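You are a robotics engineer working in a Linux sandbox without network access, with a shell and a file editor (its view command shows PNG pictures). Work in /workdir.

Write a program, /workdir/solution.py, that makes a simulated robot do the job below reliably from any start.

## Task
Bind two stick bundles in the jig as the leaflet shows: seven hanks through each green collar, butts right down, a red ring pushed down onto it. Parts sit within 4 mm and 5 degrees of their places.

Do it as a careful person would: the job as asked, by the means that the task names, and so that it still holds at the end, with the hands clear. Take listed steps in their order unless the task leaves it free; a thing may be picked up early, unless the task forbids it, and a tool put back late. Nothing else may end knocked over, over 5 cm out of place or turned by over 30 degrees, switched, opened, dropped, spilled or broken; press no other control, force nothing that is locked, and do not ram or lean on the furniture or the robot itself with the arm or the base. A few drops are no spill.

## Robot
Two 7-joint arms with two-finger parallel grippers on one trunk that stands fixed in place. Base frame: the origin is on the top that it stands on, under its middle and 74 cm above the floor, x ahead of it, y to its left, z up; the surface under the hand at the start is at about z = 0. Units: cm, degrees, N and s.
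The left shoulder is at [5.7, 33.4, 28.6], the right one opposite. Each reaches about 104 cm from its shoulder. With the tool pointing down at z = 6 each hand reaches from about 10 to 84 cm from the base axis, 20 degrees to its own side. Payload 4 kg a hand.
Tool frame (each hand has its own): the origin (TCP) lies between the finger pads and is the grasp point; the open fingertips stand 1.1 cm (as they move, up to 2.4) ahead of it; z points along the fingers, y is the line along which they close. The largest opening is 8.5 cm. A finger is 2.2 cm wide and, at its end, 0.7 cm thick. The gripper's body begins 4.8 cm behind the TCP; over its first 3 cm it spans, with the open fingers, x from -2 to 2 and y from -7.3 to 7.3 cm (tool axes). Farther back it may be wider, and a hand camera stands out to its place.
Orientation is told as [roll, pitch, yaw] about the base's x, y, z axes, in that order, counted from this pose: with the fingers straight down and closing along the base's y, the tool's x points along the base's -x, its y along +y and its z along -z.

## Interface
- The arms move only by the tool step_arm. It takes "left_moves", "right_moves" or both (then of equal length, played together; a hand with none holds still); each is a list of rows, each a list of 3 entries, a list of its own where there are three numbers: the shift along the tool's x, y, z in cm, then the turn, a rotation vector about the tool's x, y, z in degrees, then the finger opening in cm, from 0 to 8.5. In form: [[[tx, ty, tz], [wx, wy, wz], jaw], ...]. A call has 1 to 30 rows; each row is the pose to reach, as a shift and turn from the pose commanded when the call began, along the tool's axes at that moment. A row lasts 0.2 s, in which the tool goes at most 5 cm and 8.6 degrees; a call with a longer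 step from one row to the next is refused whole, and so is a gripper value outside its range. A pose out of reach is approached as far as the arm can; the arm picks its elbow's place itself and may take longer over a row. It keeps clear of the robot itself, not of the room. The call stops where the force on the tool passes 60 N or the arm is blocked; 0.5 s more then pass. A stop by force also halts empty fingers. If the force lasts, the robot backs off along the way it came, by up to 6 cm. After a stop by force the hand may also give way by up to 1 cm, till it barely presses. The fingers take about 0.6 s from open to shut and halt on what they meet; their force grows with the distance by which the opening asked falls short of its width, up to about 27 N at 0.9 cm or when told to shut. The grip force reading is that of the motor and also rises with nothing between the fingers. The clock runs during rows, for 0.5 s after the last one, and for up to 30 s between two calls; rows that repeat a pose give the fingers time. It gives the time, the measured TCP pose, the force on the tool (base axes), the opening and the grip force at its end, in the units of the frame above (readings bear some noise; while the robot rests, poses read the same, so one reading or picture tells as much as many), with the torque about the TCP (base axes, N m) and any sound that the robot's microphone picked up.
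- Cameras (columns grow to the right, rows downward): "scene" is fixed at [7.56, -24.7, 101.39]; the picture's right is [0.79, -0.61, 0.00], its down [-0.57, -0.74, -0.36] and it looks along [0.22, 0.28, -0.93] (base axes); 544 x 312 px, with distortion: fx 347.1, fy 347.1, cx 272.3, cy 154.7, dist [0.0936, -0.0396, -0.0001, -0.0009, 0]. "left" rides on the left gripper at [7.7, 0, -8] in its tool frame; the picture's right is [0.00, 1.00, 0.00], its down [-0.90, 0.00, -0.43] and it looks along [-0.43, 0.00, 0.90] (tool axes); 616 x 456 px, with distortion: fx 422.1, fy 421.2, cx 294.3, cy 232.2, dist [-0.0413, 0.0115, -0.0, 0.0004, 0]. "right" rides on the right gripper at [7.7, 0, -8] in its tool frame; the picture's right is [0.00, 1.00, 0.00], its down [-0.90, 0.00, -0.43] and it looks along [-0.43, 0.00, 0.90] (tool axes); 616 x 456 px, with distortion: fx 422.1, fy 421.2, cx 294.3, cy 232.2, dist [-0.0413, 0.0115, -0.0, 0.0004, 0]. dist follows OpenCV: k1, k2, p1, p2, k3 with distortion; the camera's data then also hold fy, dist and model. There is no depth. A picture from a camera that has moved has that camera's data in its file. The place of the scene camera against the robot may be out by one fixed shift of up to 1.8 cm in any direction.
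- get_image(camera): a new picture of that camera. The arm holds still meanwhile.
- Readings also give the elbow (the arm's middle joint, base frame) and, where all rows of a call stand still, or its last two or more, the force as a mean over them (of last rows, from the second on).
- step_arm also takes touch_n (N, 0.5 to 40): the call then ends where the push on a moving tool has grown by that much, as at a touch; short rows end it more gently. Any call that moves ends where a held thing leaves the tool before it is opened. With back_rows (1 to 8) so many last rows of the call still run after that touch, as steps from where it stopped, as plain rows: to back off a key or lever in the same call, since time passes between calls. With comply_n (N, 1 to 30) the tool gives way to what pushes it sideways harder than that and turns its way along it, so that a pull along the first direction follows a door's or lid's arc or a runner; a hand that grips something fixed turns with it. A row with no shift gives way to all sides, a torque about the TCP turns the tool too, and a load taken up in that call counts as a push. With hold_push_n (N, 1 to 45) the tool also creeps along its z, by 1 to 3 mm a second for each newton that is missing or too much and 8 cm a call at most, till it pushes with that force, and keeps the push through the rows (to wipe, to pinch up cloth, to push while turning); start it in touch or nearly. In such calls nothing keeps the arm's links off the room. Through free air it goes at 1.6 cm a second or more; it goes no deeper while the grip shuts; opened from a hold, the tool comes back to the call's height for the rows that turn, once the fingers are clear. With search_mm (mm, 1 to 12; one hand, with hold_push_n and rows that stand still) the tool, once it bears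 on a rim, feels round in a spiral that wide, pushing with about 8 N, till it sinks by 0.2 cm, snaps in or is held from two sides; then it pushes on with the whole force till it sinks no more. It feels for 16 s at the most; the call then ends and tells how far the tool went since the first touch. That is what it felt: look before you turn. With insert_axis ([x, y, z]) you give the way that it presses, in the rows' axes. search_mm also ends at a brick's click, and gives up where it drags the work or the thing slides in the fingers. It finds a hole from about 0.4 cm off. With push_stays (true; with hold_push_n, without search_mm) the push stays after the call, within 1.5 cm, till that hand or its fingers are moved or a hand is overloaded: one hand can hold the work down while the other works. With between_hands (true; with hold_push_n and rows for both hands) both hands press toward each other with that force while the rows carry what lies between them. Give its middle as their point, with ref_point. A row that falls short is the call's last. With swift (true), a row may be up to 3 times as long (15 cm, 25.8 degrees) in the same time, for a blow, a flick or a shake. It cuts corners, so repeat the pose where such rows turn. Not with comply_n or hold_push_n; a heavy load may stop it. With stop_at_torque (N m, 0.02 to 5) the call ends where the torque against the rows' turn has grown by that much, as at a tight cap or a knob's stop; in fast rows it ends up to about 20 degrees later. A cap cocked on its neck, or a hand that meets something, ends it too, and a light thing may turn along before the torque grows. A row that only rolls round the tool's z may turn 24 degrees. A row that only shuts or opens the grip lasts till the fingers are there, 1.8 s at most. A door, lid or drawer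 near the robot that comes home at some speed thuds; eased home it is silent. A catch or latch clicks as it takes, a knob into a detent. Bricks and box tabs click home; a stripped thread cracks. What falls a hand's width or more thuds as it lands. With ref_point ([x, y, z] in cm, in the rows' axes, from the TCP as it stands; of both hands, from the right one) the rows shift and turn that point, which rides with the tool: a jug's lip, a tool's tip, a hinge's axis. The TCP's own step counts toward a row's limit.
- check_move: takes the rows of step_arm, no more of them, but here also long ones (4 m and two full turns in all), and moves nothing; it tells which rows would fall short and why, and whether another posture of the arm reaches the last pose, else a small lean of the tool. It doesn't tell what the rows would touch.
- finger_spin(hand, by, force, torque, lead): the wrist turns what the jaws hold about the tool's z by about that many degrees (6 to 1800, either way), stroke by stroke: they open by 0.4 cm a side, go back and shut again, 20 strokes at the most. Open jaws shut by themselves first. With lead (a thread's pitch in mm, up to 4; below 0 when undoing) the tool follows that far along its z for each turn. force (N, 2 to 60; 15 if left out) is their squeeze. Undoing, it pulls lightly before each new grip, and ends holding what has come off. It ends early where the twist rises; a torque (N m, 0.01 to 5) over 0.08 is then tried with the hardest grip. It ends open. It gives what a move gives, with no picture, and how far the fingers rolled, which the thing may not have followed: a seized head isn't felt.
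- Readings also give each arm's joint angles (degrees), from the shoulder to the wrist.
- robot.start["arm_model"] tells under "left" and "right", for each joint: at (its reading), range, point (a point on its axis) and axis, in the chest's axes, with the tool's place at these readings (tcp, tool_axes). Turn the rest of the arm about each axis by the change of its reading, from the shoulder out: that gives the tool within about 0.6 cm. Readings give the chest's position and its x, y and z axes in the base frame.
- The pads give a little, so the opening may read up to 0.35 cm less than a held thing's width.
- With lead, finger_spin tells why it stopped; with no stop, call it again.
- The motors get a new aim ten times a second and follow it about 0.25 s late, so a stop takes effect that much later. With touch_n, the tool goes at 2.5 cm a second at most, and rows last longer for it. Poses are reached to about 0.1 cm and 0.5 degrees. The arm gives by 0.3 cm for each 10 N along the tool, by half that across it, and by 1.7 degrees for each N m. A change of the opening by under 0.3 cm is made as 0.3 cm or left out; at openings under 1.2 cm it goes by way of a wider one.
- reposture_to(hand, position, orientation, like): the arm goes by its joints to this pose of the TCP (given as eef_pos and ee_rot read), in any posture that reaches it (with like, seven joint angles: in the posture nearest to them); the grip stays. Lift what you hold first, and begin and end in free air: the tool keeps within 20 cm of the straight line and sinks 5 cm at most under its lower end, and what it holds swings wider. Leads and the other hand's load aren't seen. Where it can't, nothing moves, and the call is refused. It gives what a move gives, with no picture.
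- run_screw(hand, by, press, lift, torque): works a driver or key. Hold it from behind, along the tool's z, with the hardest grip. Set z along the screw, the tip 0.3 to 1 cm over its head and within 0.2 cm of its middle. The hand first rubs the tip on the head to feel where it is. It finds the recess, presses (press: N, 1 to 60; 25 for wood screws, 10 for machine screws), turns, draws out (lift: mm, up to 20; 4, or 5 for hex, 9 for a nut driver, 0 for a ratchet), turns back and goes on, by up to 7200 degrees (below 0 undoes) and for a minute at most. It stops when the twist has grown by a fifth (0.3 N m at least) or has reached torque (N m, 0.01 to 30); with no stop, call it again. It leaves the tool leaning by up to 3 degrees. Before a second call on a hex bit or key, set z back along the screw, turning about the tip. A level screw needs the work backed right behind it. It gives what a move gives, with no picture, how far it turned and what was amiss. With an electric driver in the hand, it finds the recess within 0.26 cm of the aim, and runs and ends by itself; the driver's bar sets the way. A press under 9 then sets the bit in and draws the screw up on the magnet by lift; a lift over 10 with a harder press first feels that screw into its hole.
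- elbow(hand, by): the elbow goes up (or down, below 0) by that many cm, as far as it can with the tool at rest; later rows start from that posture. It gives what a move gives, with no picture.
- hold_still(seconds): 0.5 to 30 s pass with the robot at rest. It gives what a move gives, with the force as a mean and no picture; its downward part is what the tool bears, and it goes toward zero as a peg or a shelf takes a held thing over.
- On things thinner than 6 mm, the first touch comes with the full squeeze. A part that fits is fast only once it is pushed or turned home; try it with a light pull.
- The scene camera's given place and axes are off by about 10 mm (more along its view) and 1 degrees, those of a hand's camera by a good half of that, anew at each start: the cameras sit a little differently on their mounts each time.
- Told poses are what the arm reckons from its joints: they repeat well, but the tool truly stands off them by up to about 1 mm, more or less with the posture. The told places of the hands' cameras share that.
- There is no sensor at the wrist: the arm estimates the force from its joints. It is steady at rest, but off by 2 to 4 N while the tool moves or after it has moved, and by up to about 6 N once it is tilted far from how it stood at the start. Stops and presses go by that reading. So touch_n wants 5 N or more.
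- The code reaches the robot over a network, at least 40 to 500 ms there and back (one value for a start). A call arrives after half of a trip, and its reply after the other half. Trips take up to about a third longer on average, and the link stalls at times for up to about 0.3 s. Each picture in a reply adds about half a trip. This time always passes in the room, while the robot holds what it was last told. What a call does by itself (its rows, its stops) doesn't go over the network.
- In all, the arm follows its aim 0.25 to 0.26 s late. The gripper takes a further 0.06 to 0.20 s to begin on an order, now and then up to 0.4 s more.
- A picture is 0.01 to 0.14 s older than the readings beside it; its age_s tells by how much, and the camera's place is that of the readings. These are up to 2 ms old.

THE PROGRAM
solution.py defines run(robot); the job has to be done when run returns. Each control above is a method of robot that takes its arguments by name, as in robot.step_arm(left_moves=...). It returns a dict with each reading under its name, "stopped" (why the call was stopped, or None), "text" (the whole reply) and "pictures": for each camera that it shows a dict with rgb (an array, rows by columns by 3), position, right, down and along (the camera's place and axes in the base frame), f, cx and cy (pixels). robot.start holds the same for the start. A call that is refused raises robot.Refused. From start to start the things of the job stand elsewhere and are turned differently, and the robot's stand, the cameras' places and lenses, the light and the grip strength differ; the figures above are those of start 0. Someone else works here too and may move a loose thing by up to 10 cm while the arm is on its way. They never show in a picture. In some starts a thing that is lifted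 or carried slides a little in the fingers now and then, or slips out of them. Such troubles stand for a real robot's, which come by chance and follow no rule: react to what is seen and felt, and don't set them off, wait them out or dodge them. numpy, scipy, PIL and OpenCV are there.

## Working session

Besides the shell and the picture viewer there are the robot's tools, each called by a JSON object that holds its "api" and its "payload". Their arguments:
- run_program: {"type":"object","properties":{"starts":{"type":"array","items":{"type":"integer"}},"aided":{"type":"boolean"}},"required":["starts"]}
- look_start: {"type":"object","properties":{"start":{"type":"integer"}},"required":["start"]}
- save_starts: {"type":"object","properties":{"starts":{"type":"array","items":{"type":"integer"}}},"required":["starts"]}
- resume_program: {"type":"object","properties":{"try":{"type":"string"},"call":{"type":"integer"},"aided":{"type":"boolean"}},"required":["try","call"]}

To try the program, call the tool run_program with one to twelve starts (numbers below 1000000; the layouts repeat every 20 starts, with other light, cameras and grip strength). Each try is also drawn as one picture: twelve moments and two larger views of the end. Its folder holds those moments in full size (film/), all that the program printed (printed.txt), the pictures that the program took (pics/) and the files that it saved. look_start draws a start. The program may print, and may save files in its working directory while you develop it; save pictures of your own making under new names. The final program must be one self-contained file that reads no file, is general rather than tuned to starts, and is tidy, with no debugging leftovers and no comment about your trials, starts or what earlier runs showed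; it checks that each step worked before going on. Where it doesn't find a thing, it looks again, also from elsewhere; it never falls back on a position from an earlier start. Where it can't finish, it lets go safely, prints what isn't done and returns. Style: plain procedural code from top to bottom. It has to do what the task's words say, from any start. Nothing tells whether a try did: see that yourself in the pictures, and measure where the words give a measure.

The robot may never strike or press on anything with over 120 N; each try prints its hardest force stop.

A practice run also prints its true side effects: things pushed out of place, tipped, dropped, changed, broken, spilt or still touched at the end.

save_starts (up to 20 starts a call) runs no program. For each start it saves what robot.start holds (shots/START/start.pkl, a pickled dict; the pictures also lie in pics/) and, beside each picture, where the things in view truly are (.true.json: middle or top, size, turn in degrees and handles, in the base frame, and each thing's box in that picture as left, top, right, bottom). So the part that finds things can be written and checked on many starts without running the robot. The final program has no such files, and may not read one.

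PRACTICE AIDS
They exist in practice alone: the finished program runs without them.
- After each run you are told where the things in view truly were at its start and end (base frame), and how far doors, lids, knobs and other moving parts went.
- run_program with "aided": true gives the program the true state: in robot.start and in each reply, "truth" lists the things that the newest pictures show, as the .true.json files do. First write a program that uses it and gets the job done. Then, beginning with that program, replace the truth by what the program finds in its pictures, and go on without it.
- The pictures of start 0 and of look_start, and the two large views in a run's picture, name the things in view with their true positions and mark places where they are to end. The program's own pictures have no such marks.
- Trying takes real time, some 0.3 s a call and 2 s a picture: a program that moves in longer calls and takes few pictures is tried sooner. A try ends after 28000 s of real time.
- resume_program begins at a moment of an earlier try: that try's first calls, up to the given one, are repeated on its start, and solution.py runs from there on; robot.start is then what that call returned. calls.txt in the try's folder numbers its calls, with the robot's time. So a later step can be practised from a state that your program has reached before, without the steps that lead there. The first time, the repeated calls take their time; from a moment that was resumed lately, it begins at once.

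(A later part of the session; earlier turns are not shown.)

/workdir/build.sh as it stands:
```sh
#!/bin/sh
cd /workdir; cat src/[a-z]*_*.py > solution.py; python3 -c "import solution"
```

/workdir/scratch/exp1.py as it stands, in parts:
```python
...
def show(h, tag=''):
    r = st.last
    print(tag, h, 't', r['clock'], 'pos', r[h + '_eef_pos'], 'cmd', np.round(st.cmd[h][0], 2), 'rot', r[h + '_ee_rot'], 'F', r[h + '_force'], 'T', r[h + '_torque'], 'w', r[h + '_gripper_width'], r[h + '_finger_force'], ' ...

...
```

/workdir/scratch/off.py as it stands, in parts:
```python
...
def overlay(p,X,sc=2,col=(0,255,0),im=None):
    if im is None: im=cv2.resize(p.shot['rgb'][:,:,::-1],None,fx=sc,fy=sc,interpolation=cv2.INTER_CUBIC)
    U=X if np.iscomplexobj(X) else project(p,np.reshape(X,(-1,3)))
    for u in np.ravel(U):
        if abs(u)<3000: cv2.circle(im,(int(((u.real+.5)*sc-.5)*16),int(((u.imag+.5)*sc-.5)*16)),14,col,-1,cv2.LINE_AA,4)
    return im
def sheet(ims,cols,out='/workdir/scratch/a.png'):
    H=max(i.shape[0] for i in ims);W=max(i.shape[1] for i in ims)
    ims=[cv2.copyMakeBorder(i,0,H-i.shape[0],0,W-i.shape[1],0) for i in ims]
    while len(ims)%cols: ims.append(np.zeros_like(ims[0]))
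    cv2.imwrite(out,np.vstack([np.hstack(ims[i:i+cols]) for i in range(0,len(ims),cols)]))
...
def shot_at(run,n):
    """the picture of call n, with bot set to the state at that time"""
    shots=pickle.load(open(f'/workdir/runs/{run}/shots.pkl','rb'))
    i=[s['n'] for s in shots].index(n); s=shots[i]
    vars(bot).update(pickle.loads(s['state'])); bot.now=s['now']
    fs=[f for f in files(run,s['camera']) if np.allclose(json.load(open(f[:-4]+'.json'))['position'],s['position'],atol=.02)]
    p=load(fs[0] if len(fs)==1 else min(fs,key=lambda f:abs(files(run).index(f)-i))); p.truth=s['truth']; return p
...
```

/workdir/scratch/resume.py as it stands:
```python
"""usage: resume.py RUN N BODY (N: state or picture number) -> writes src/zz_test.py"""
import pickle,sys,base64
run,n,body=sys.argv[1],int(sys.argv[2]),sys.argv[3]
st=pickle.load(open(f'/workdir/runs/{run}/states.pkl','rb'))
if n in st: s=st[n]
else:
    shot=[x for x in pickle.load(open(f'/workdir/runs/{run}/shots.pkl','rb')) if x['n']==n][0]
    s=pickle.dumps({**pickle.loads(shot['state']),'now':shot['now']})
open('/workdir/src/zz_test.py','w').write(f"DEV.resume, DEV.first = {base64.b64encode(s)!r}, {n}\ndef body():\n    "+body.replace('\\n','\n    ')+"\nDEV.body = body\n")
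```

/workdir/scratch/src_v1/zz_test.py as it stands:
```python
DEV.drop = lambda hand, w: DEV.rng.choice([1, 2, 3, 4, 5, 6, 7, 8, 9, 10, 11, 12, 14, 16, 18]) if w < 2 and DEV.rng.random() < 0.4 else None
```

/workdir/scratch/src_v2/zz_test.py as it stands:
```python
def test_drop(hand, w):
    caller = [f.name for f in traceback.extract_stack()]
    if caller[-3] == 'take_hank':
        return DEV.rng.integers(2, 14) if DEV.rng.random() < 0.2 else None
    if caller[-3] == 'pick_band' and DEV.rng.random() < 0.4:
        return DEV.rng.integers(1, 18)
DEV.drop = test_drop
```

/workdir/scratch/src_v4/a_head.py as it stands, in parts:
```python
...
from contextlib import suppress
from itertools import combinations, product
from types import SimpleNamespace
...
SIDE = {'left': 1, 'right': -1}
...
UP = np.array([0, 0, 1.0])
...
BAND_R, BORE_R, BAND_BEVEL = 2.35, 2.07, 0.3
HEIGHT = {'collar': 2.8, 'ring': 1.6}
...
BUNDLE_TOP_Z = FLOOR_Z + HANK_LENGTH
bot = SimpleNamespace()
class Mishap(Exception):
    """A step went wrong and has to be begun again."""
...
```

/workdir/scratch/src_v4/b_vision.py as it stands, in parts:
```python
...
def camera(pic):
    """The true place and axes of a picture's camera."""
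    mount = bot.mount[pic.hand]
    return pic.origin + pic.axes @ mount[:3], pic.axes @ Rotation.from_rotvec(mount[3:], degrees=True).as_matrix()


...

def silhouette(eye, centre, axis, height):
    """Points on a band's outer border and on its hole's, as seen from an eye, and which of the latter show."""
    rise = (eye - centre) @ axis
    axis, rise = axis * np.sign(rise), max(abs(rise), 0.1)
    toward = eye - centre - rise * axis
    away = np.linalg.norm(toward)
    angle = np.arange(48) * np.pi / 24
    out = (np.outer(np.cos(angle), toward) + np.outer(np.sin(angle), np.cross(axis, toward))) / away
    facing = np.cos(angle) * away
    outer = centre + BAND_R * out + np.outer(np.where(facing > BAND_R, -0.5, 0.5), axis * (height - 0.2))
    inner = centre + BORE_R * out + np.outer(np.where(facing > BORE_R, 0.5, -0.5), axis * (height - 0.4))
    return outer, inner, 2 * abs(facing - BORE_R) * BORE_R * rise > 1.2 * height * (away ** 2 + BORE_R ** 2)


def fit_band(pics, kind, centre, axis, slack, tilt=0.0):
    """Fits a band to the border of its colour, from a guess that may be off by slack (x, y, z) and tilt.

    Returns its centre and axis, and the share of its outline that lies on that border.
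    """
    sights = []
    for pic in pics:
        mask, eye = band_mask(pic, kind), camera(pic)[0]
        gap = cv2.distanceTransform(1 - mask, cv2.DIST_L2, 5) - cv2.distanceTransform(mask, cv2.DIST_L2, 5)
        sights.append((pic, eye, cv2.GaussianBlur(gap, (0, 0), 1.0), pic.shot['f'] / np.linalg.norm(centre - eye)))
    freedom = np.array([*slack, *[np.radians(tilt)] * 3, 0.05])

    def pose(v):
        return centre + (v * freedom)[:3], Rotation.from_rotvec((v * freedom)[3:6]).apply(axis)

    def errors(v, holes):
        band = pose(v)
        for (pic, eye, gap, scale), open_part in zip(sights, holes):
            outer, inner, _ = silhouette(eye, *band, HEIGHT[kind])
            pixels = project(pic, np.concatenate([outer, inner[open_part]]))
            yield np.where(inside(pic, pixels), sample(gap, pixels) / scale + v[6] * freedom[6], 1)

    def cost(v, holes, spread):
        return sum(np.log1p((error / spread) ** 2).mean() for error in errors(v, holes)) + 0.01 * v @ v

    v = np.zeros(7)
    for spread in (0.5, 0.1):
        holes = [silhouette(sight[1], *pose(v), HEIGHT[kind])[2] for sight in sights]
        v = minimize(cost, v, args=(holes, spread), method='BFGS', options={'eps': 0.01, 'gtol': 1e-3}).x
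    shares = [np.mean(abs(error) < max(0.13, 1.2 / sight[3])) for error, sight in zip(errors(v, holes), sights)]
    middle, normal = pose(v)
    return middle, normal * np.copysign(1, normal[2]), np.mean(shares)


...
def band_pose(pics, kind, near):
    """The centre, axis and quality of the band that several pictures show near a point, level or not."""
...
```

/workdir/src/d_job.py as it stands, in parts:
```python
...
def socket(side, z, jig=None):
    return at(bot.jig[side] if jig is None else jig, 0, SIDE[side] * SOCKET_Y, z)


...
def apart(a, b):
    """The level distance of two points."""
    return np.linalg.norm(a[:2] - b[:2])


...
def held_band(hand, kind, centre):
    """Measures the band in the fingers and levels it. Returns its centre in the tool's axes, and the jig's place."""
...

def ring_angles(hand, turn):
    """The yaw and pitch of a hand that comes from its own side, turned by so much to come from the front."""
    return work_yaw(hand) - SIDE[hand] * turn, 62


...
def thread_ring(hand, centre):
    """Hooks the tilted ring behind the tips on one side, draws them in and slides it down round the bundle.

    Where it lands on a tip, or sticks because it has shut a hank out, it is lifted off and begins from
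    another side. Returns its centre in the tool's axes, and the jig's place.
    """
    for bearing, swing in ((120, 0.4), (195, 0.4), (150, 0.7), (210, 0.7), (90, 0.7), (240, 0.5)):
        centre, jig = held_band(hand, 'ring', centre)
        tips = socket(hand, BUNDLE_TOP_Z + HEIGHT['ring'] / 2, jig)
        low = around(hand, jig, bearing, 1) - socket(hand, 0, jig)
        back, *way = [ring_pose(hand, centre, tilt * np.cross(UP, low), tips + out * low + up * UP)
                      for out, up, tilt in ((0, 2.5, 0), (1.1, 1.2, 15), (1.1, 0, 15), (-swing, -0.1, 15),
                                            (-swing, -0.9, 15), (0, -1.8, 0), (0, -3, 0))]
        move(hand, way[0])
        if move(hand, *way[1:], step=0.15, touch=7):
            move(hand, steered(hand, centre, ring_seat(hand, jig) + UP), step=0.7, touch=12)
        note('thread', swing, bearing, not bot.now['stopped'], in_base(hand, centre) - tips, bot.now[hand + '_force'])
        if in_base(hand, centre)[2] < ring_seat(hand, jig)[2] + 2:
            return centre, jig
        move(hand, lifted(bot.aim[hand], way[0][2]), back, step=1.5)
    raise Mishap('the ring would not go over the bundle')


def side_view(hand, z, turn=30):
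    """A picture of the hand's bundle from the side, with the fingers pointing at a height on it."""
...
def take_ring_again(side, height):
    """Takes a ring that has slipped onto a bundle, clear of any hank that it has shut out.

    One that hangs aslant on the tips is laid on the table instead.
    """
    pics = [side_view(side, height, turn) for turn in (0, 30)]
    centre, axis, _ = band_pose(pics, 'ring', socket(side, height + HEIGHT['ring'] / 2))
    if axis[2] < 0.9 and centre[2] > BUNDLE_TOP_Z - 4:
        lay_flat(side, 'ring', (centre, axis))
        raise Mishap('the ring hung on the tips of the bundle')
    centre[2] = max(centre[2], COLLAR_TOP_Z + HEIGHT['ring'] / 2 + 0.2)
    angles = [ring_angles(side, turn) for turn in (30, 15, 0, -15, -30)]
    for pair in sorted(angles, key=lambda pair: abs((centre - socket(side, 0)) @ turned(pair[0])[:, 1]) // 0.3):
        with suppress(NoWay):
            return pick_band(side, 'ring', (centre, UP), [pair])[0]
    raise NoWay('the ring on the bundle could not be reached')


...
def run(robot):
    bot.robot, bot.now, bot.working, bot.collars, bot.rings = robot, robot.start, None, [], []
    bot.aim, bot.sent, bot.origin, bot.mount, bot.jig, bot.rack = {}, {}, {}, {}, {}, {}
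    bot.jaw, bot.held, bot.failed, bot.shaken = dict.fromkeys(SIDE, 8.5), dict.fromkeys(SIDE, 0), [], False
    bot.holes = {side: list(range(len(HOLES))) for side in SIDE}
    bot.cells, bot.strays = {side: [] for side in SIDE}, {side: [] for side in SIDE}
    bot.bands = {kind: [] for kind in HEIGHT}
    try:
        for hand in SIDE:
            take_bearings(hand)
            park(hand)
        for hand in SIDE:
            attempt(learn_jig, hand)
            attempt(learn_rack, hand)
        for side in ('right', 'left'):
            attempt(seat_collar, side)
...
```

```bash
cd /workdir; python3 scratch/resume.py 044_start206 420 "side='right'; bot.now=bot.robot.start; take_bearings(side); bot.jaw[side]=0.0; bot.held[side]=width(side)\ncentre, jig = thread_ring(side, np.array([-0.9,-0.16,1.46]))\nmove(side, steered(side, centre, ring_seat(side, jig) - 0.8 * UP), step=0.1, touch=10); jaws(side,8.5); note('H',ring_on_bundle(side, COLLAR_TOP_Z)); straighten(side); park(side)"; ./build.sh
```

```text
(no output)
```

{"api": "resume_program", "payload": {"try": "043_start206", "call": 417}}

```text
start 206: the program ran to its end; ended at 863 s after 23 calls; force stops 0; side effects: none; picture: runs/045_start206/film.png
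truly, at the start (base frame, cm): palm stick hank middle [32.6, 34.5, 13.3], turned -90.0 degrees; palm stick hank middle [32.6, 29.5, 13.3], turned -90.0 degrees; palm stick hank middle [32.6, 24.5, 13.3], turned -90.0 degrees; palm stick hank middle [32.6, 19.5, 13.3], turned -90.0 degrees; palm stick hank middle [27.6, 32.0, 13.3], turned -90.0 degrees; palm stick hank middle [27.6, 27.0, 13.3], turned -90.0 degrees; palm stick hank middle [27.6, 22.0, 13.3], turned -90.0 degrees; green raffia collar middle [17.4, 18.7, 1.4], turned 165.0 degrees; red raffia ring middle [6.2, 17.5, 0.8], turned -172.0 degrees; palm stick hank middle [32.6, -17.5, 13.3], turned -90.0 degrees; palm stick hank middle [32.6, -22.5, 13.3], turned -90.0 degrees; palm stick hank middle [32.6, -27.5, 13.3], turned -90.0 degrees; palm stick hank middle [32.6, -32.5, 13.3], turned -90.0 degrees; palm stick hank middle [27.6, -20.0, 13.3], turned -90.0 degrees; palm stick hank middle [27.6, -25.0, 13.3], turned -90.0 degrees; palm stick hank middle [27.6, -30.0, 13.3], turned -90.0 degrees
truly, at the end (base frame, cm): palm stick hank middle [23.4, 8.6, 13.7], turned -91.0 degrees; palm stick hank middle [24.4, 9.4, 13.7], turned -90.0 degrees; palm stick hank middle [25.8, 8.7, 13.7], turned -90.0 degrees; palm stick hank middle [24.5, 7.9, 13.7], turned -90.0 degrees; palm stick hank middle [23.3, 7.3, 13.7], turned -89.0 degrees; palm stick hank middle [24.5, 6.6, 13.7], turned -89.0 degrees; palm stick hank middle [25.8, 7.3, 13.7], turned -90.0 degrees; green raffia collar middle [24.5, 8.0, 4.8], turned 164.0 degrees; red raffia ring middle [24.5, 8.0, 7.0], turned -89.0 degrees; palm stick hank middle [24.5, -6.0, 13.7], turned -82.0 degrees; palm stick hank middle [25.7, -6.8,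 13.7], turned -94.0 degrees; palm stick hank middle [24.5, -7.4, 13.7], turned -90.0 degrees; palm stick hank middle [23.2, -6.7, 13.7], turned -90.0 degrees; palm stick hank middle [25.8, -5.3, 13.7], turned -90.0 degrees; palm stick hank middle [24.5, -4.6, 13.7], turned -90.0 degrees; palm stick hank middle [23.2, -5.4, 13.7], turned -86.0 degrees
```

```bash
cd /workdir; grep -v 'refine' runs/045_start206/log.txt | cut -c1-105,150-230 | head -30
```

```text
       #421 pic right
 808.4 held ring [-0.74 -0.12  1.54] 3.67 0.95
       #422 step right t809.7 [24.95, -6.92, 30.14] [-0.5, 65.7, -60.5] F[4.1, -1.0, -0.4] w4.88 q[-40  3
       #423 step right t810.7 [24.26, -5.62, 29.75] [0.0, 50.4, -60.1] F[4.1, -1.2, -0.7] w4.88 q[-37  20
       #424 step right t817.2 [25.01, -6.85, 26.87] [-0.4, 60.1, -60.3] F[3.6, -2.0, -0.8] w4.88 q[-37  3
       #425 step right t820.0 [25.0, -6.86, 25.28] [0.3, 65.5, -59.6] F[3.7, -1.9, -0.4] w4.88 q[-37  42 
       #426 step right t827.0 [24.95, -6.79, 9.33] [0.1, 65.7, -59.9] F[3.3, -1.5, -0.4] w4.88 q[-29  67 
 827.0 thread 0.4 120 True [ -0.09   0.1  -18.98] [3.3, -1.5, -0.4]
       #427 step right t830.5 [25.06, -6.94, 8.37] [0.7, 66.0, -59.2] F[3.8, -0.4, -0.7] w4.85 q[-29  69 in row 15 (right hand): the force on the tool changed by as much as was asked; th
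       #428 step right t831.6 [25.07, -6.83, 8.35] [-0.2, 65.7, -60.1] F[4.5, -1.8, -1.6] w8.51 q[-28  68
       #429 step right t833.1 [30.23, -16.1, 14.07] [0.3, 62.4, -59.7] F[3.5, -0.6, -1.5] w8.51 q[-38  54
       #430 pic right
 833.1 ring height 6.65 0.93
 833.1 H 6.35
       #431 step right t834.9 [30.28, -16.12, 36.85] [-0.2, 62.1, -60.3] F[4.7, -0.7, -2.0] w8.51 q[-48  
       #432 repo right t838.2 [38.0, -41.98, 44.0] [0.0, 0.0, -90.1] F[0.0, 0.2, -0.3] w8.51 q[-16   3  -
       #433 step right t839.3 [38.01, -41.96, 44.0] [0.0, 0.0, -90.1] F[0.0, 0.0, -0.3] w7.52 q[-16   3  
       #434 step right t842.7 [24.39, -5.93, 31.99] [0.2, -0.1, -179.9] F[1.8, -1.1, 0.0] w7.52 q[-59 -26
       #435 step right t845.4 [24.4, -6.0, 26.66] [0.1, -0.2, -179.8] F[0.7, 0.8, 1.8] w7.52 q[-62 -29 -8
       #436 step right t846.6 [24.4, -6.0, 26.66] [0.1, -0.1, -179.8] F[0.6, 0.8, 1.8] w3.19 q[-62 -29 -8
 846.6 straighten 3.19 [0.6, 0.8, 1.8] 0.0
       #437 step right t847.8 [24.4, -6.0, 26.66] [0.1, -0.1, -179.8] F[0.5, 1.0, 1.9] w7.52 q[-62 -29 -8
       #438 step right t851.1 [24.39, -6.02, 31.97] [0.1, -0.1, -90.1] F[0.1, 0.7, 0.5] w7.52 q[ -65  -10
       #439 step right t853.8 [24.37, -5.97, 26.68] [0.1, -0.1, -90.3] F[1.4, 0.5, 1.5] w7.52 q[ -69  -14
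       #440 step right t855.2 [24.37, -5.98, 26.68] [0.1, -0.1, -90.2] F[1.4, 0.4, 1.5] w3.0 q[ -69  -14 
 855.2 straighten 3.0 [1.4, 0.4, 1.5] 0.1
       #441 step right t856.3 [24.37, -5.98, 26.68] [0.1, -0.1, -90.2] F[1.5, 0.4, 1.5] w7.56 q[ -69  -14
       #442 step right t857.5 [24.42, -5.93, 37.08] [0.2, 0.0, -90.2] F[0.2, 0.3, -1.0] w7.56 q[ -63   -8
       #443 repo right t863.0 [38.02, -41.98, 43.94] [0.0, 0.3, -90.0] F[0.7, 1.8, 1.4] w7.56 q[-23   3  
```

```bash
cd /workdir; python3 scratch/resume.py 044_start206 420 "global move, held_band\nside='right'; bot.now=bot.robot.start; take_bearings(side); bot.jaw[side]=0.0; bot.held[side]=width(side)\nrm, rh, n = move, held_band, [0]\ndef move(*a,**k):\n    n[0]+=1\n    return True if n[0]<=2 else rm(*a,**k)\ndef held_band(h,k,c):\n    return (c,bot.jig[h]) if n[0]==0 else rh(h,k,c)\ncentre, jig = thread_ring(side, np.array([-0.74,-0.12,1.54]))\nmove(side, steered(side, centre, ring_seat(side, jig) - 0.8 * UP), step=0.1, touch=10); jaws(side,8.5); note('H',ring_on_bundle(side, COLLAR_TOP_Z)); straighten(side); park(side)"; ./build.sh
```

```text
(no output)
```

{"api": "resume_program", "payload": {"try": "043_start206", "call": 422}}

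```text
start 206: the program ran to its end; ended at 885 s after 25 calls; force stops 0; side effects: none; picture: runs/046_start206/film.png
truly, at the start (base frame, cm): palm stick hank middle [32.6, 34.5, 13.3], turned -90.0 degrees; palm stick hank middle [32.6, 29.5, 13.3], turned -90.0 degrees; palm stick hank middle [32.6, 24.5, 13.3], turned -90.0 degrees; palm stick hank middle [32.6, 19.5, 13.3], turned -90.0 degrees; palm stick hank middle [27.6, 32.0, 13.3], turned -90.0 degrees; palm stick hank middle [27.6, 27.0, 13.3], turned -90.0 degrees; palm stick hank middle [27.6, 22.0, 13.3], turned -90.0 degrees; green raffia collar middle [17.4, 18.7, 1.4], turned 165.0 degrees; red raffia ring middle [6.2, 17.5, 0.8], turned -172.0 degrees; palm stick hank middle [32.6, -17.5, 13.3], turned -90.0 degrees; palm stick hank middle [32.6, -22.5, 13.3], turned -90.0 degrees; palm stick hank middle [32.6, -27.5, 13.3], turned -90.0 degrees; palm stick hank middle [32.6, -32.5, 13.3], turned -90.0 degrees; palm stick hank middle [27.6, -20.0, 13.3], turned -90.0 degrees; palm stick hank middle [27.6, -25.0, 13.3], turned -90.0 degrees; palm stick hank middle [27.6, -30.0, 13.3], turned -90.0 degrees
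truly, at the end (base frame, cm): palm stick hank middle [23.4, 8.6, 13.7], turned -91.0 degrees; palm stick hank middle [24.4, 9.4, 13.7], turned -90.0 degrees; palm stick hank middle [25.8, 8.7, 13.7], turned -90.0 degrees; palm stick hank middle [24.5, 7.9, 13.7], turned -90.0 degrees; palm stick hank middle [23.3, 7.3, 13.7], turned -89.0 degrees; palm stick hank middle [24.5, 6.6, 13.7], turned -89.0 degrees; palm stick hank middle [25.8, 7.3, 13.7], turned -90.0 degrees; green raffia collar middle [24.5, 8.0, 4.8], turned 164.0 degrees; red raffia ring middle [24.5, 8.0, 7.0], turned -89.0 degrees; palm stick hank middle [24.5, -6.0, 13.7], turned -92.0 degrees; palm stick hank middle [25.8, -6.7, 13.7], turned -91.0 degrees; palm stick hank middle [24.5, -7.4, 13.7], turned -90.0 degrees; palm stick hank middle [23.3, -6.7, 13.7], turned -90.0 degrees; palm stick hank middle [25.7, -5.4, 13.7], turned -105.0 degrees; palm stick hank middle [24.5, -4.6, 13.7], turned -90.0 degrees; palm stick hank middle [23.3, -5.3, 13.7], turned -87.0 degrees
```

```bash
cd /workdir; grep -v 'refine' runs/046_start206/log.txt | cut -c1-95,140-200 | head -22
```

```text
       #421 step right t824.4 [24.99, -6.6, 16.71] [0.4, 66.1, -59.4] F[4.6, 4.8, -4.4] w4.77 q stopped in row 14 (right hand): the force on the tool change
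 824.4 thread 0.4 120 False [ -0.06   0.28 -11.59] [4.6, 4.8, -4.4]
       #422 step right t827.0 [25.07, -6.89, 30.98] [0.4, 65.4, -59.5] F[3.9, -0.7, -3.0] w4.774]  
       #423 pic right
 827.0 held ring [-0.78 -0.1   1.58] 15.38 0.98
       #424 step right t828.5 [24.99, -6.89, 30.92] [-0.9, 80.9, -61.0] F[5.0, -1.8, -3.2] w4.757]  
       #425 step right t831.8 [23.98, -7.48, 29.4] [48.5, 70.8, -12.6] F[5.1, -1.7, -1.3] w4.776]  
       #426 step right t838.4 [25.37, -7.12, 26.9] [30.2, 74.2, -30.5] F[3.5, -2.0, -1.7] w4.776]  
       #427 step right t842.4 [25.22, -7.13, 25.03] [-1.0, 80.9, -61.1] F[5.3, -2.8, -0.7] w4.752]  
       #428 step right t849.4 [25.19, -7.11, 8.96] [-1.0, 80.9, -61.1] F[4.7, -1.4, -0.7] w4.776]  
 849.4 thread 0.4 195 True [ -0.02   0.05 -19.06] [4.7, -1.4, -0.7]
       #429 step right t853.5 [25.18, -7.21, 7.95] [0.5, 81.3, -59.5] F[4.8, -1.8, -1.2] w4.71 ] stopped in row 18 (right hand): the force on the tool chang
       #430 step right t854.7 [25.18, -7.21, 7.96] [-1.9, 81.0, -62.0] F[4.2, -1.3, -1.9] w8.516]  
       #431 step right t856.0 [30.15, -16.11, 14.14] [-0.1, 61.8, -60.1] F[3.2, 0.0, -1.3] w8.555]  
       #432 pic right
 856.0 ring height 6.55 0.95
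 856.0 H 6.25
       #433 step right t857.9 [30.15, -16.08, 36.87] [0.2, 61.7, -60.1] F[4.4, -1.0, -2.8] w8.567]  
       #434 repo right t860.8 [38.0, -42.05, 44.01] [0.0, 0.0, -90.2] F[1.2, 2.6, -0.4] w8.51 q  
       #435 step right t861.8 [38.01, -42.04, 44.0] [-0.1, 0.0, -90.2] F[1.3, 2.7, -0.3] w7.52 ]  
       #436 step right t865.2 [24.36, -5.99, 31.91] [0.2, -0.2, 179.9] F[1.7, 0.0, 0.3] w7.52 q  
       #437 step right t867.9 [24.4, -5.97, 26.71] [0.1, -0.2, 180.0] F[0.4, 0.3, 1.0] w7.52 q[ 
```

```bash
cd /workdir; python3 - <<'E'
p='src/d_job.py'; s=open(p).read()
s=s.replace('''    for bearing, swing in ((120, 0.4), (195, 0.4), (150, 0.7), (210, 0.7), (90, 0.7), (240, 0.5)):
        centre, jig = held_band(hand, 'ring', centre)
''','''    for bearing, swing in islice(bot.hooks[hand], len(HOOKS)):
        centre, jig = held_band(hand, 'ring', centre)
        if bot.aim[hand][4] > 82:
            raise Mishap('the ring has turned too far in the fingers')
''')
s=s.replace('''def ring_angles(hand, turn):''','''HOOKS = ((120, 0.4), (195, 0.4), (150, 0.7), (210, 0.7), (90, 0.7), (240, 0.5))


def ring_angles(hand, turn):''')
s=s.replace('''    bot.bands = {kind: [] for kind in HEIGHT}
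    try:''','''    bot.bands, bot.hooks = {kind: [] for kind in HEIGHT}, {side: cycle(HOOKS) for side in SIDE}
    try:''')
open(p,'w').write(s)
p='src/a_head.py'; s=open(p).read()
s=s.replace('from itertools import combinations, product','from itertools import combinations, cycle, islice, product')
open(p,'w').write(s)
E
python3 -c "
import pickle, itertools, warnings
c=itertools.cycle((1,2)); next(c); print(pickle.loads(pickle.dumps(c)).__next__())"
python3 scratch/resume.py 044_start206 420 "side='right'; bot.now=bot.robot.start; take_bearings(side); bot.jaw[side]=8.5; bot.held[side]=0; bot.hooks={s: cycle(HOOKS) for s in SIDE}\nattempt(fit_ring, side, 3); straighten(side); park(side)"; ./build.sh
```

```text
2<string>:3: DeprecationWarning: Pickle, copy, and deepcopy support will be removed from itertools in Python 3.14.
```

{"api": "resume_program", "payload": {"try": "043_start206", "call": 425}}

```text
start 206: the program ran to its end; ended at 889 s after 42 calls; force stops 0; side effects: none; picture: runs/047_start206/film.png
truly, at the start (base frame, cm): palm stick hank middle [32.6, 34.5, 13.3], turned -90.0 degrees; palm stick hank middle [32.6, 29.5, 13.3], turned -90.0 degrees; palm stick hank middle [32.6, 24.5, 13.3], turned -90.0 degrees; palm stick hank middle [32.6, 19.5, 13.3], turned -90.0 degrees; palm stick hank middle [27.6, 32.0, 13.3], turned -90.0 degrees; palm stick hank middle [27.6, 27.0, 13.3], turned -90.0 degrees; palm stick hank middle [27.6, 22.0, 13.3], turned -90.0 degrees; green raffia collar middle [17.4, 18.7, 1.4], turned 165.0 degrees; red raffia ring middle [6.2, 17.5, 0.8], turned -172.0 degrees; palm stick hank middle [32.6, -17.5, 13.3], turned -90.0 degrees; palm stick hank middle [32.6, -22.5, 13.3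], turned -90.0 degrees; palm stick hank middle [32.6, -27.5, 13.3], turned -90.0 degrees; palm stick hank middle [32.6, -32.5, 13.3], turned -90.0 degrees; palm stick hank middle [27.6, -20.0, 13.3], turned -90.0 degrees; palm stick hank middle [27.6, -25.0, 13.3], turned -90.0 degrees; palm stick hank middle [27.6, -30.0, 13.3], turned -90.0 degrees
truly, at the end (base frame, cm): palm stick hank middle [23.4, 8.6, 13.7], turned -91.0 degrees; palm stick hank middle [24.4, 9.4, 13.7], turned -90.0 degrees; palm stick hank middle [25.8, 8.7, 13.7], turned -90.0 degrees; palm stick hank middle [24.5, 7.9, 13.7], turned -90.0 degrees; palm stick hank middle [23.3, 7.3, 13.7], turned -89.0 degrees; palm stick hank middle [24.5, 6.6, 13.7], turned -89.0 degrees; palm stick hank middle [25.8, 7.3, 13.7], turned -90.0 degrees; green raffia collar middle [24.5, 8.0, 4.8], turned 164.0 degrees; red raffia ring middle [24.5, 8.0, 7.0], turned -89.0 degrees; palm stick hank middle [24.5, -8.2, 13.7], turned -89.0 degrees; palm stick hank middle [23.3, -6.4, 13.7], turned -91.0 degrees; palm stick hank middle [25.7, -5.3, 13.7], turned -99.0 degrees; palm stick hank middle [24.5, -4.7, 13.7], turned -89.0 degrees; palm stick hank middle [23.4, -5.2, 13.7], turned -93.0 degrees; green raffia collar middle [24.5, -6.1, 4.9], turned -165.0 degrees; red raffia ring middle [24.4, -5.4, 15.9], turned -60.0 degrees
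rn step(side)
  File "solution.py", line 1472, in fit_ring
    centre = take_ring(side) if height is None else take_ring_again(side, height)
                                                    ~~~~~~~~~~~~~~~^^^^^^^^^^^^^^
  File "solution.py", line 1453, in take_ring_again
    raise NoWay('the ring on the bundle could not be reached')
<run_path>.NoWay: the ring on the bundle could not be reached
```

```bash
cd /workdir; grep -v 'refine\|step\|repo' runs/047_start206/log.txt | cut -c1-260 | head -32
```

```text
       # state 420 fit_ring ('right', 3)
       #426 pic right
 837.4 ring height 16.35 0.55
       #428 pic right
       #430 pic right
 840.8 level (array([24.59, -3.52, 13.43]), array([0., 0., 1.]), np.float64(0.20833333333333331)) tilted (array([24.59, -3.44, 10.93]), array([-0.27,  0.74,  0.61]), np.float64(0.35416666666666663))
 840.8 MISHAP fit_ring right the ring on the bundle could not be reached
       #440 pic right
 857.1 ring height 16.15 0.54
       #442 pic right
       #444 pic right
 860.8 level (array([24.62, -3.51, 13.24]), array([0., 0., 1.]), np.float64(0.20238095238095238)) tilted (array([24.93, -3.95, 12.24]), array([-0.46,  0.59,  0.66]), np.float64(0.3958333333333333))
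 860.8 MISHAP fit_ring right the ring on the bundle could not be reached
       #454 pic right
 876.8 ring height 16.25 0.55
       #456 pic right
       #458 pic right
 880.3 level (array([24.53, -3.55, 13.26]), array([0., 0., 1.]), np.float64(0.22023809523809523)) tilted (array([24.95, -4.04, 12.52]), array([-0.5 ,  0.56,  0.66]), np.float64(0.35416666666666663))
 880.3 MISHAP fit_ring right the ring on the bundle could not be reached
Traceback (most recent call last):
  File "solution.py", line 1612, in run
    DEV.body()
    ~~~~~~~~^^
  File "solution.py", line 1623, in body
    attempt(fit_ring, side, 3); straighten(side); park(side)
    ~~~~~~~^^^^^^^^^^^^^^^^^^^
  File "solution.py", line 1604, in attempt
  File "solution.py", line 1517, in attempt
  File "solution.py", line 1472, in fit_ring
    centre = take_ring(side) if height is None else take_ring_again(side, height)
                                                    ~~~~~~~~~~~~~~~^^^^^^^^^^^^^^
  File "solution.py", line 1453, in take_ring_again
```

```bash
cd /workdir; python3 - <<'E'
p='src/b_vision.py'; s=open(p).read()
s=s.replace('''def silhouette(eye, centre, axis, height):
    """Points on a band's outer border and on its hole's, as seen from an eye, and which of the latter show."""''','''def silhouette(eye, centre, axis, height, angle):
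    """Points on a band's outer border and on its hole's, as seen from an eye, and which of the latter show.

    They lie at the given angles round it, counted from the eye's side.
    """''')
s=s.replace('''    angle = np.arange(48) * np.pi / 24
''','')
s=s.replace('''    Returns its centre and axis, and the share of its outline that lies on that border.
    """
    sights = []
''','''    Returns its centre and axis, and the share of its outline that lies on that border. Of a ring round
    a bundle only the near half counts.
    """
    half = kind == 'ring' and centre[2] < BUNDLE_TOP_Z - 2 and apart(centre, socket(pics[0].hand, 0)) < BORE_R
    sights, angles = [], np.arange(-24, 24) * np.pi / (44 if half else 24)
''')
s=s.replace("silhouette(eye, *band, HEIGHT[kind])","silhouette(eye, *band, HEIGHT[kind], angles)").replace("silhouette(sight[1], *pose(v), HEIGHT[kind])","silhouette(sight[1], *pose(v), HEIGHT[kind], angles)")
open(p,'w').write(s)
E
grep -n 'silhouette' src/*.py | cut -c1-140
cat > scratch/t.py <<'E'
import sys; sys.path.insert(0,'/workdir/scratch')
from off import *
ims=[]
for a,b,h in ((428,430,16.35),(442,444,16.15),(456,458,16.25)):
    pics=[shot_at('047_start206',n) for n in (a,b)]
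    r=band_pose(pics,'ring',socket('right',h+.8)); print('->',r)
    if a==428:
      for p in pics:
        o,i,v=silhouette(camera(p)[0],r[0],r[1],1.6,np.arange(-24,24)*np.pi/44); ims.append(overlay(p,np.r_[o,i[v]],1.4))
p=shot_at('046_start206',432); print(band_pose([p],'ring',socket('right',7)))
sheet(ims,2)
E
python3 scratch/t.py
```

```text
src/b_vision.py:206:def silhouette(eye, centre, axis, height, angle):
src/b_vision.py:242:            outer, inner, _ = silhouette(eye, *band, HEIGHT[kind], angles)
src/b_vision.py:251:        holes = [silhouette(sight[1], *pose(v), HEIGHT[kind], angles)[2] for sight in sights]
level (array([24.29, -5.25, 15.98]), array([0., 0., 1.]), np.float64(0.6558441558441559)) tilted (array([24.51, -5.1 , 15.48]), array([-0.34,  0.02,  0.94]), np.float64(0.6580281690140846))
-> (array([24.29, -5.25, 15.98]), array([0., 0., 1.]), np.float64(0.6558441558441559))
level (array([24.31, -5.23, 15.91]), array([0., 0., 1.]), np.float64(0.6688311688311688)) tilted (array([24.48, -5.12, 15.52]), array([-0.29,  0.  ,  0.96]), np.float64(0.6828310502283105))
-> (array([24.31, -5.23, 15.91]), array([0., 0., 1.]), np.float64(0.6688311688311688))
level (array([24.33, -5.34, 16.09]), array([0., 0., 1.]), np.float64(0.6688311688311688)) tilted (array([24.5 , -5.17, 15.6 ]), array([-0.34, -0.04,  0.94]), np.float64(0.6599359544565024))
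-> (array([24.33, -5.34, 16.09]), array([0., 0., 1.]), np.float64(0.6688311688311688))
(array([24.38, -5.93,  7.1 ]), array([0., 0., 1.]), np.float64(0.961038961038961))
```

View /workdir/scratch/a.png

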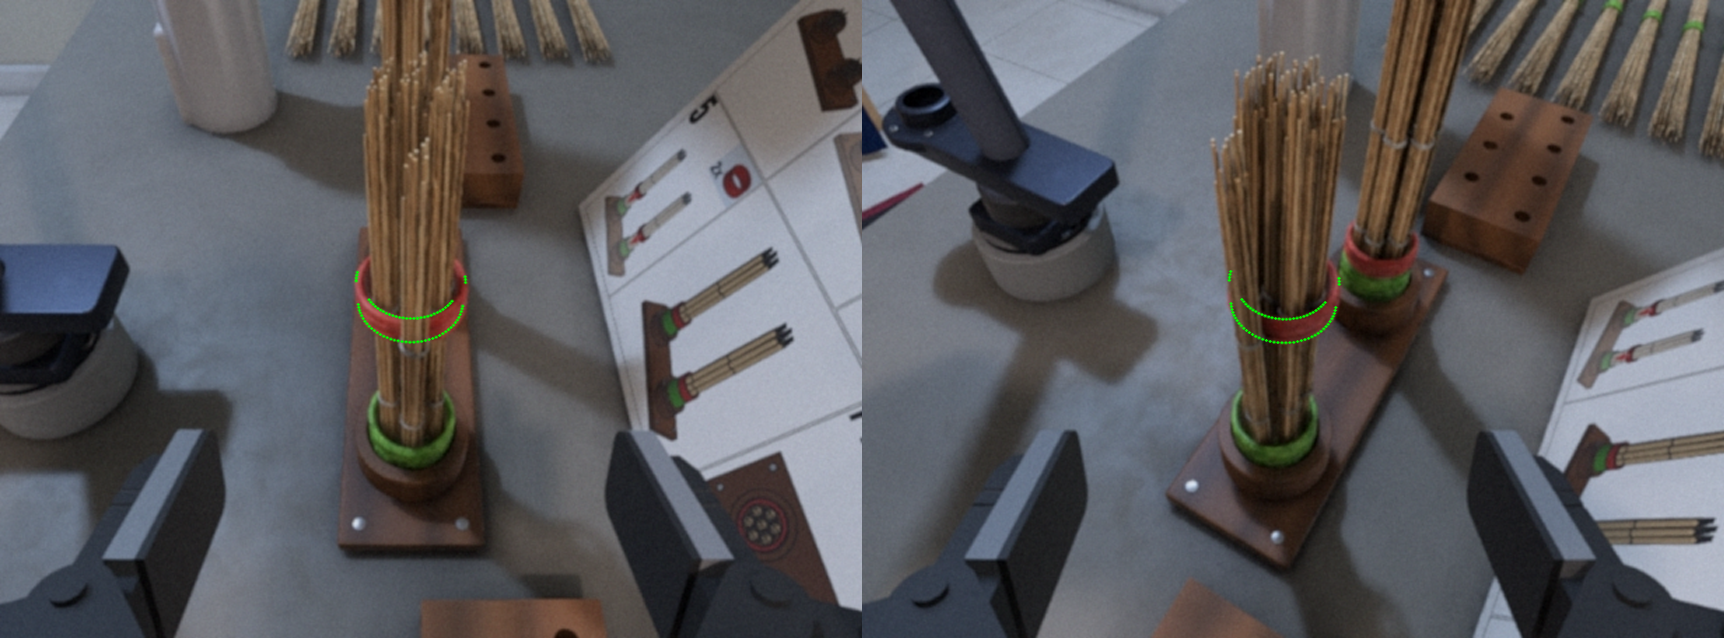

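```bash
cd /workdir; ./build.sh
```

```text
(no output)
```

{"api": "resume_program", "payload": {"try": "043_start206", "call": 425}}

```text
start 206: the program ran to its end; ended at 918 s after 46 calls; force stops 0; side effects: none; picture: runs/048_start206/film.png
truly, at the start (base frame, cm): palm stick hank middle [32.6, 34.5, 13.3], turned -90.0 degrees; palm stick hank middle [32.6, 29.5, 13.3], turned -90.0 degrees; palm stick hank middle [32.6, 24.5, 13.3], turned -90.0 degrees; palm stick hank middle [32.6, 19.5, 13.3], turned -90.0 degrees; palm stick hank middle [27.6, 32.0, 13.3], turned -90.0 degrees; palm stick hank middle [27.6, 27.0, 13.3], turned -90.0 degrees; palm stick hank middle [27.6, 22.0, 13.3], turned -90.0 degrees; green raffia collar middle [17.4, 18.7, 1.4], turned 165.0 degrees; red raffia ring middle [6.2, 17.5, 0.8], turned -172.0 degrees; palm stick hank middle [32.6, -17.5, 13.3], turned -90.0 degrees; palm stick hank middle [32.6, -22.5, 13.3], turned -90.0 degrees; palm stick hank middle [32.6, -27.5, 13.3], turned -90.0 degrees; palm stick hank middle [32.6, -32.5, 13.3], turned -90.0 degrees; palm stick hank middle [27.6, -20.0, 13.3], turned -90.0 degrees; palm stick hank middle [27.6, -25.0, 13.3], turned -90.0 degrees; palm stick hank middle [27.6, -30.0, 13.3], turned -90.0 degrees
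truly, at the end (base frame, cm): palm stick hank middle [23.4, 8.6, 13.7], turned -91.0 degrees; palm stick hank middle [24.4, 9.4, 13.7], turned -90.0 degrees; palm stick hank middle [25.8, 8.7, 13.7], turned -90.0 degrees; palm stick hank middle [24.5, 7.9, 13.7], turned -90.0 degrees; palm stick hank middle [23.3, 7.3, 13.7], turned -89.0 degrees; palm stick hank middle [24.5, 6.6, 13.7], turned -89.0 degrees; palm stick hank middle [25.8, 7.3, 13.7], turned -90.0 degrees; green raffia collar middle [24.5, 8.0, 4.8], turned 164.0 degrees; red raffia ring middle [24.5, 8.0, 7.0], turned -89.0 degrees; palm stick hank middle [24.5, -6.0, 13.7], turned -91.0 degrees; palm stick hank middle [25.7, -6.7, 13.7], turned -88.0 degrees; palm stick hank middle [24.5, -7.4, 13.7], turned -89.0 degrees; palm stick hank middle [23.3, -6.7, 13.7], turned -91.0 degrees; palm stick hank middle [25.7, -5.3, 13.7], turned -99.0 degrees; palm stick hank middle [24.5, -4.6, 13.7], turned -89.0 degrees; palm stick hank middle [23.3, -5.3, 13.7], turned -94.0 degrees
```

```bash
cd /workdir; grep -v 'refine\|step\|repo\| pic ' runs/048_start206/log.txt | cut -c1-160 | head -42
```

```text
       # state 420 fit_ring ('right', 3)
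 837.4 ring height 16.35 0.55
 840.8 level (array([24.1 , -4.4 , 14.94]), array([0., 0., 1.]), np.float64(0.6103896103896104)) tilted (array([24.49, -5.24, 15.71]), array([-0.3 ,  0.01,  0.9
 840.8 way right 2 4 24.09 [ 24.38  -5.42  16.55 -75.02  62.     0.  ] 16.22
 846.3 pick ring [24.1  -4.4  14.94] [0. 0. 1.] [ 0.03 -0.69  0.  ] 0.52
 847.4 pick ring [24.13 -5.09 14.94] [0. 0. 1.] [-0.01  0.02  0.  ] 0.49
 854.6 held ring [-0.2  -0.14  0.92] 5.37 0.94
 862.2 thread 0.4 120 False [ 0.23 -0.38 -0.35] [4.0, -0.8, -2.1]
 863.5 held ring [-0.16 -0.11  0.83] 2.95 0.95
 882.9 thread 0.4 195 True [  0.06  -0.01 -19.03] [4.0, -1.3, -1.0]
 886.3 ring down [-0.1   0.12  0.17] True
 888.8 ring height 6.65 0.96
 901.7 straighten 3.25 [-0.2, 1.3, 2.1] 0.1
 910.3 straighten 3.0 [0.0, 0.3, 2.5] 0.1
```

```bash
cd /workdir; cat > scratch/t.py <<'E'
import sys; sys.path.insert(0,'/workdir/scratch')
from off import *
for run,a,b,h in (('047',428,430,16.35),('047',442,444,16.15),('047',456,458,16.25),('048',428,430,16.35)):
    pics=[shot_at(run+'_start206',n) for n in (a,b)]
    for slack,tilt in (((.3,.3,1),0),((.2,.2,1),0),((.3,.3,1),10),((.2,.2,1),10)):
        c,ax,q=fit_band(pics,'ring',socket('right',h+.8),UP,slack,tilt); print(slack,tilt,c,ax,round(q,2),end=' | ')
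    print()
E
python3 scratch/t.py
```

```text
(0.3, 0.3, 1) 0 [24.31 -5.34 16.11] [0. 0. 1.] 0.68 | (0.2, 0.2, 1) 0 [24.33 -5.47 16.27] [0. 0. 1.] 0.67 | (0.3, 0.3, 1) 10 [24.49 -5.25 15.69] [-0.28  0.05  0.96] 0.61 | (0.2, 0.2, 1) 10 [24.43 -5.28 15.9 ] [-0.2   0.01  0.98] 0.62 | 
(0.3, 0.3, 1) 0 [24.33 -5.32 16.03] [0. 0. 1.] 0.68 | (0.2, 0.2, 1) 0 [24.34 -5.41 16.14] [0. 0. 1.] 0.68 | (0.3, 0.3, 1) 10 [24.49 -5.23 15.62] [-0.28  0.04  0.96] 0.66 | (0.2, 0.2, 1) 10 [24.46 -5.24 15.73] [-0.24  0.01  0.97] 0.63 | 
(0.3, 0.3, 1) 0 [24.34 -5.42 16.19] [0. 0. 1.] 0.68 | (0.2, 0.2, 1) 0 [24.35 -5.52 16.32] [0. 0. 1.] 0.67 | (0.3, 0.3, 1) 10 [24.51 -5.27 15.72] [-0.33 -0.01  0.95] 0.63 | (0.2, 0.2, 1) 10 [24.53 -5.33 15.76] [-0.33  0.01  0.94] 0.65 | 
(0.3, 0.3, 1) 0 [24.34 -5.43 16.21] [0. 0. 1.] 0.67 | (0.2, 0.2, 1) 0 [24.36 -5.53 16.34] [0. 0. 1.] 0.68 | (0.3, 0.3, 1) 10 [24.49 -5.31 15.83] [-0.28 -0.01  0.96] 0.62 | (0.2, 0.2, 1) 10 [24.48 -5.29 15.86] [-0.27 -0.04  0.96] 0.61 | 
```

```bash
cd /workdir; python3 - <<'E'
p='src/d_job.py'; s=open(p).read()
s=s.replace('''    pics = [side_view(side, height, turn) for turn in (0, 30)]
    centre, axis, _ = band_pose(pics, 'ring', socket(side, height + HEIGHT['ring'] / 2))
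    if axis[2] < 0.9 and centre[2] > BUNDLE_TOP_Z - 4:
        lay_flat''','''    pics, near = [side_view(side, height, turn) for turn in (0, 30)], socket(side, height + HEIGHT['ring'] / 2)
    centre, axis, _ = band_pose(pics, 'ring', near)
    if centre[2] < BUNDLE_TOP_Z - 4:
        centre = fit_band(pics, 'ring', near, UP, (0.3, 0.3, 1))[0]
    elif axis[2] < 0.9:
        lay_flat''')
open(p,'w').write(s)
E
rm src/zz_test.py; ./build.sh
```

```text
(no output)
```

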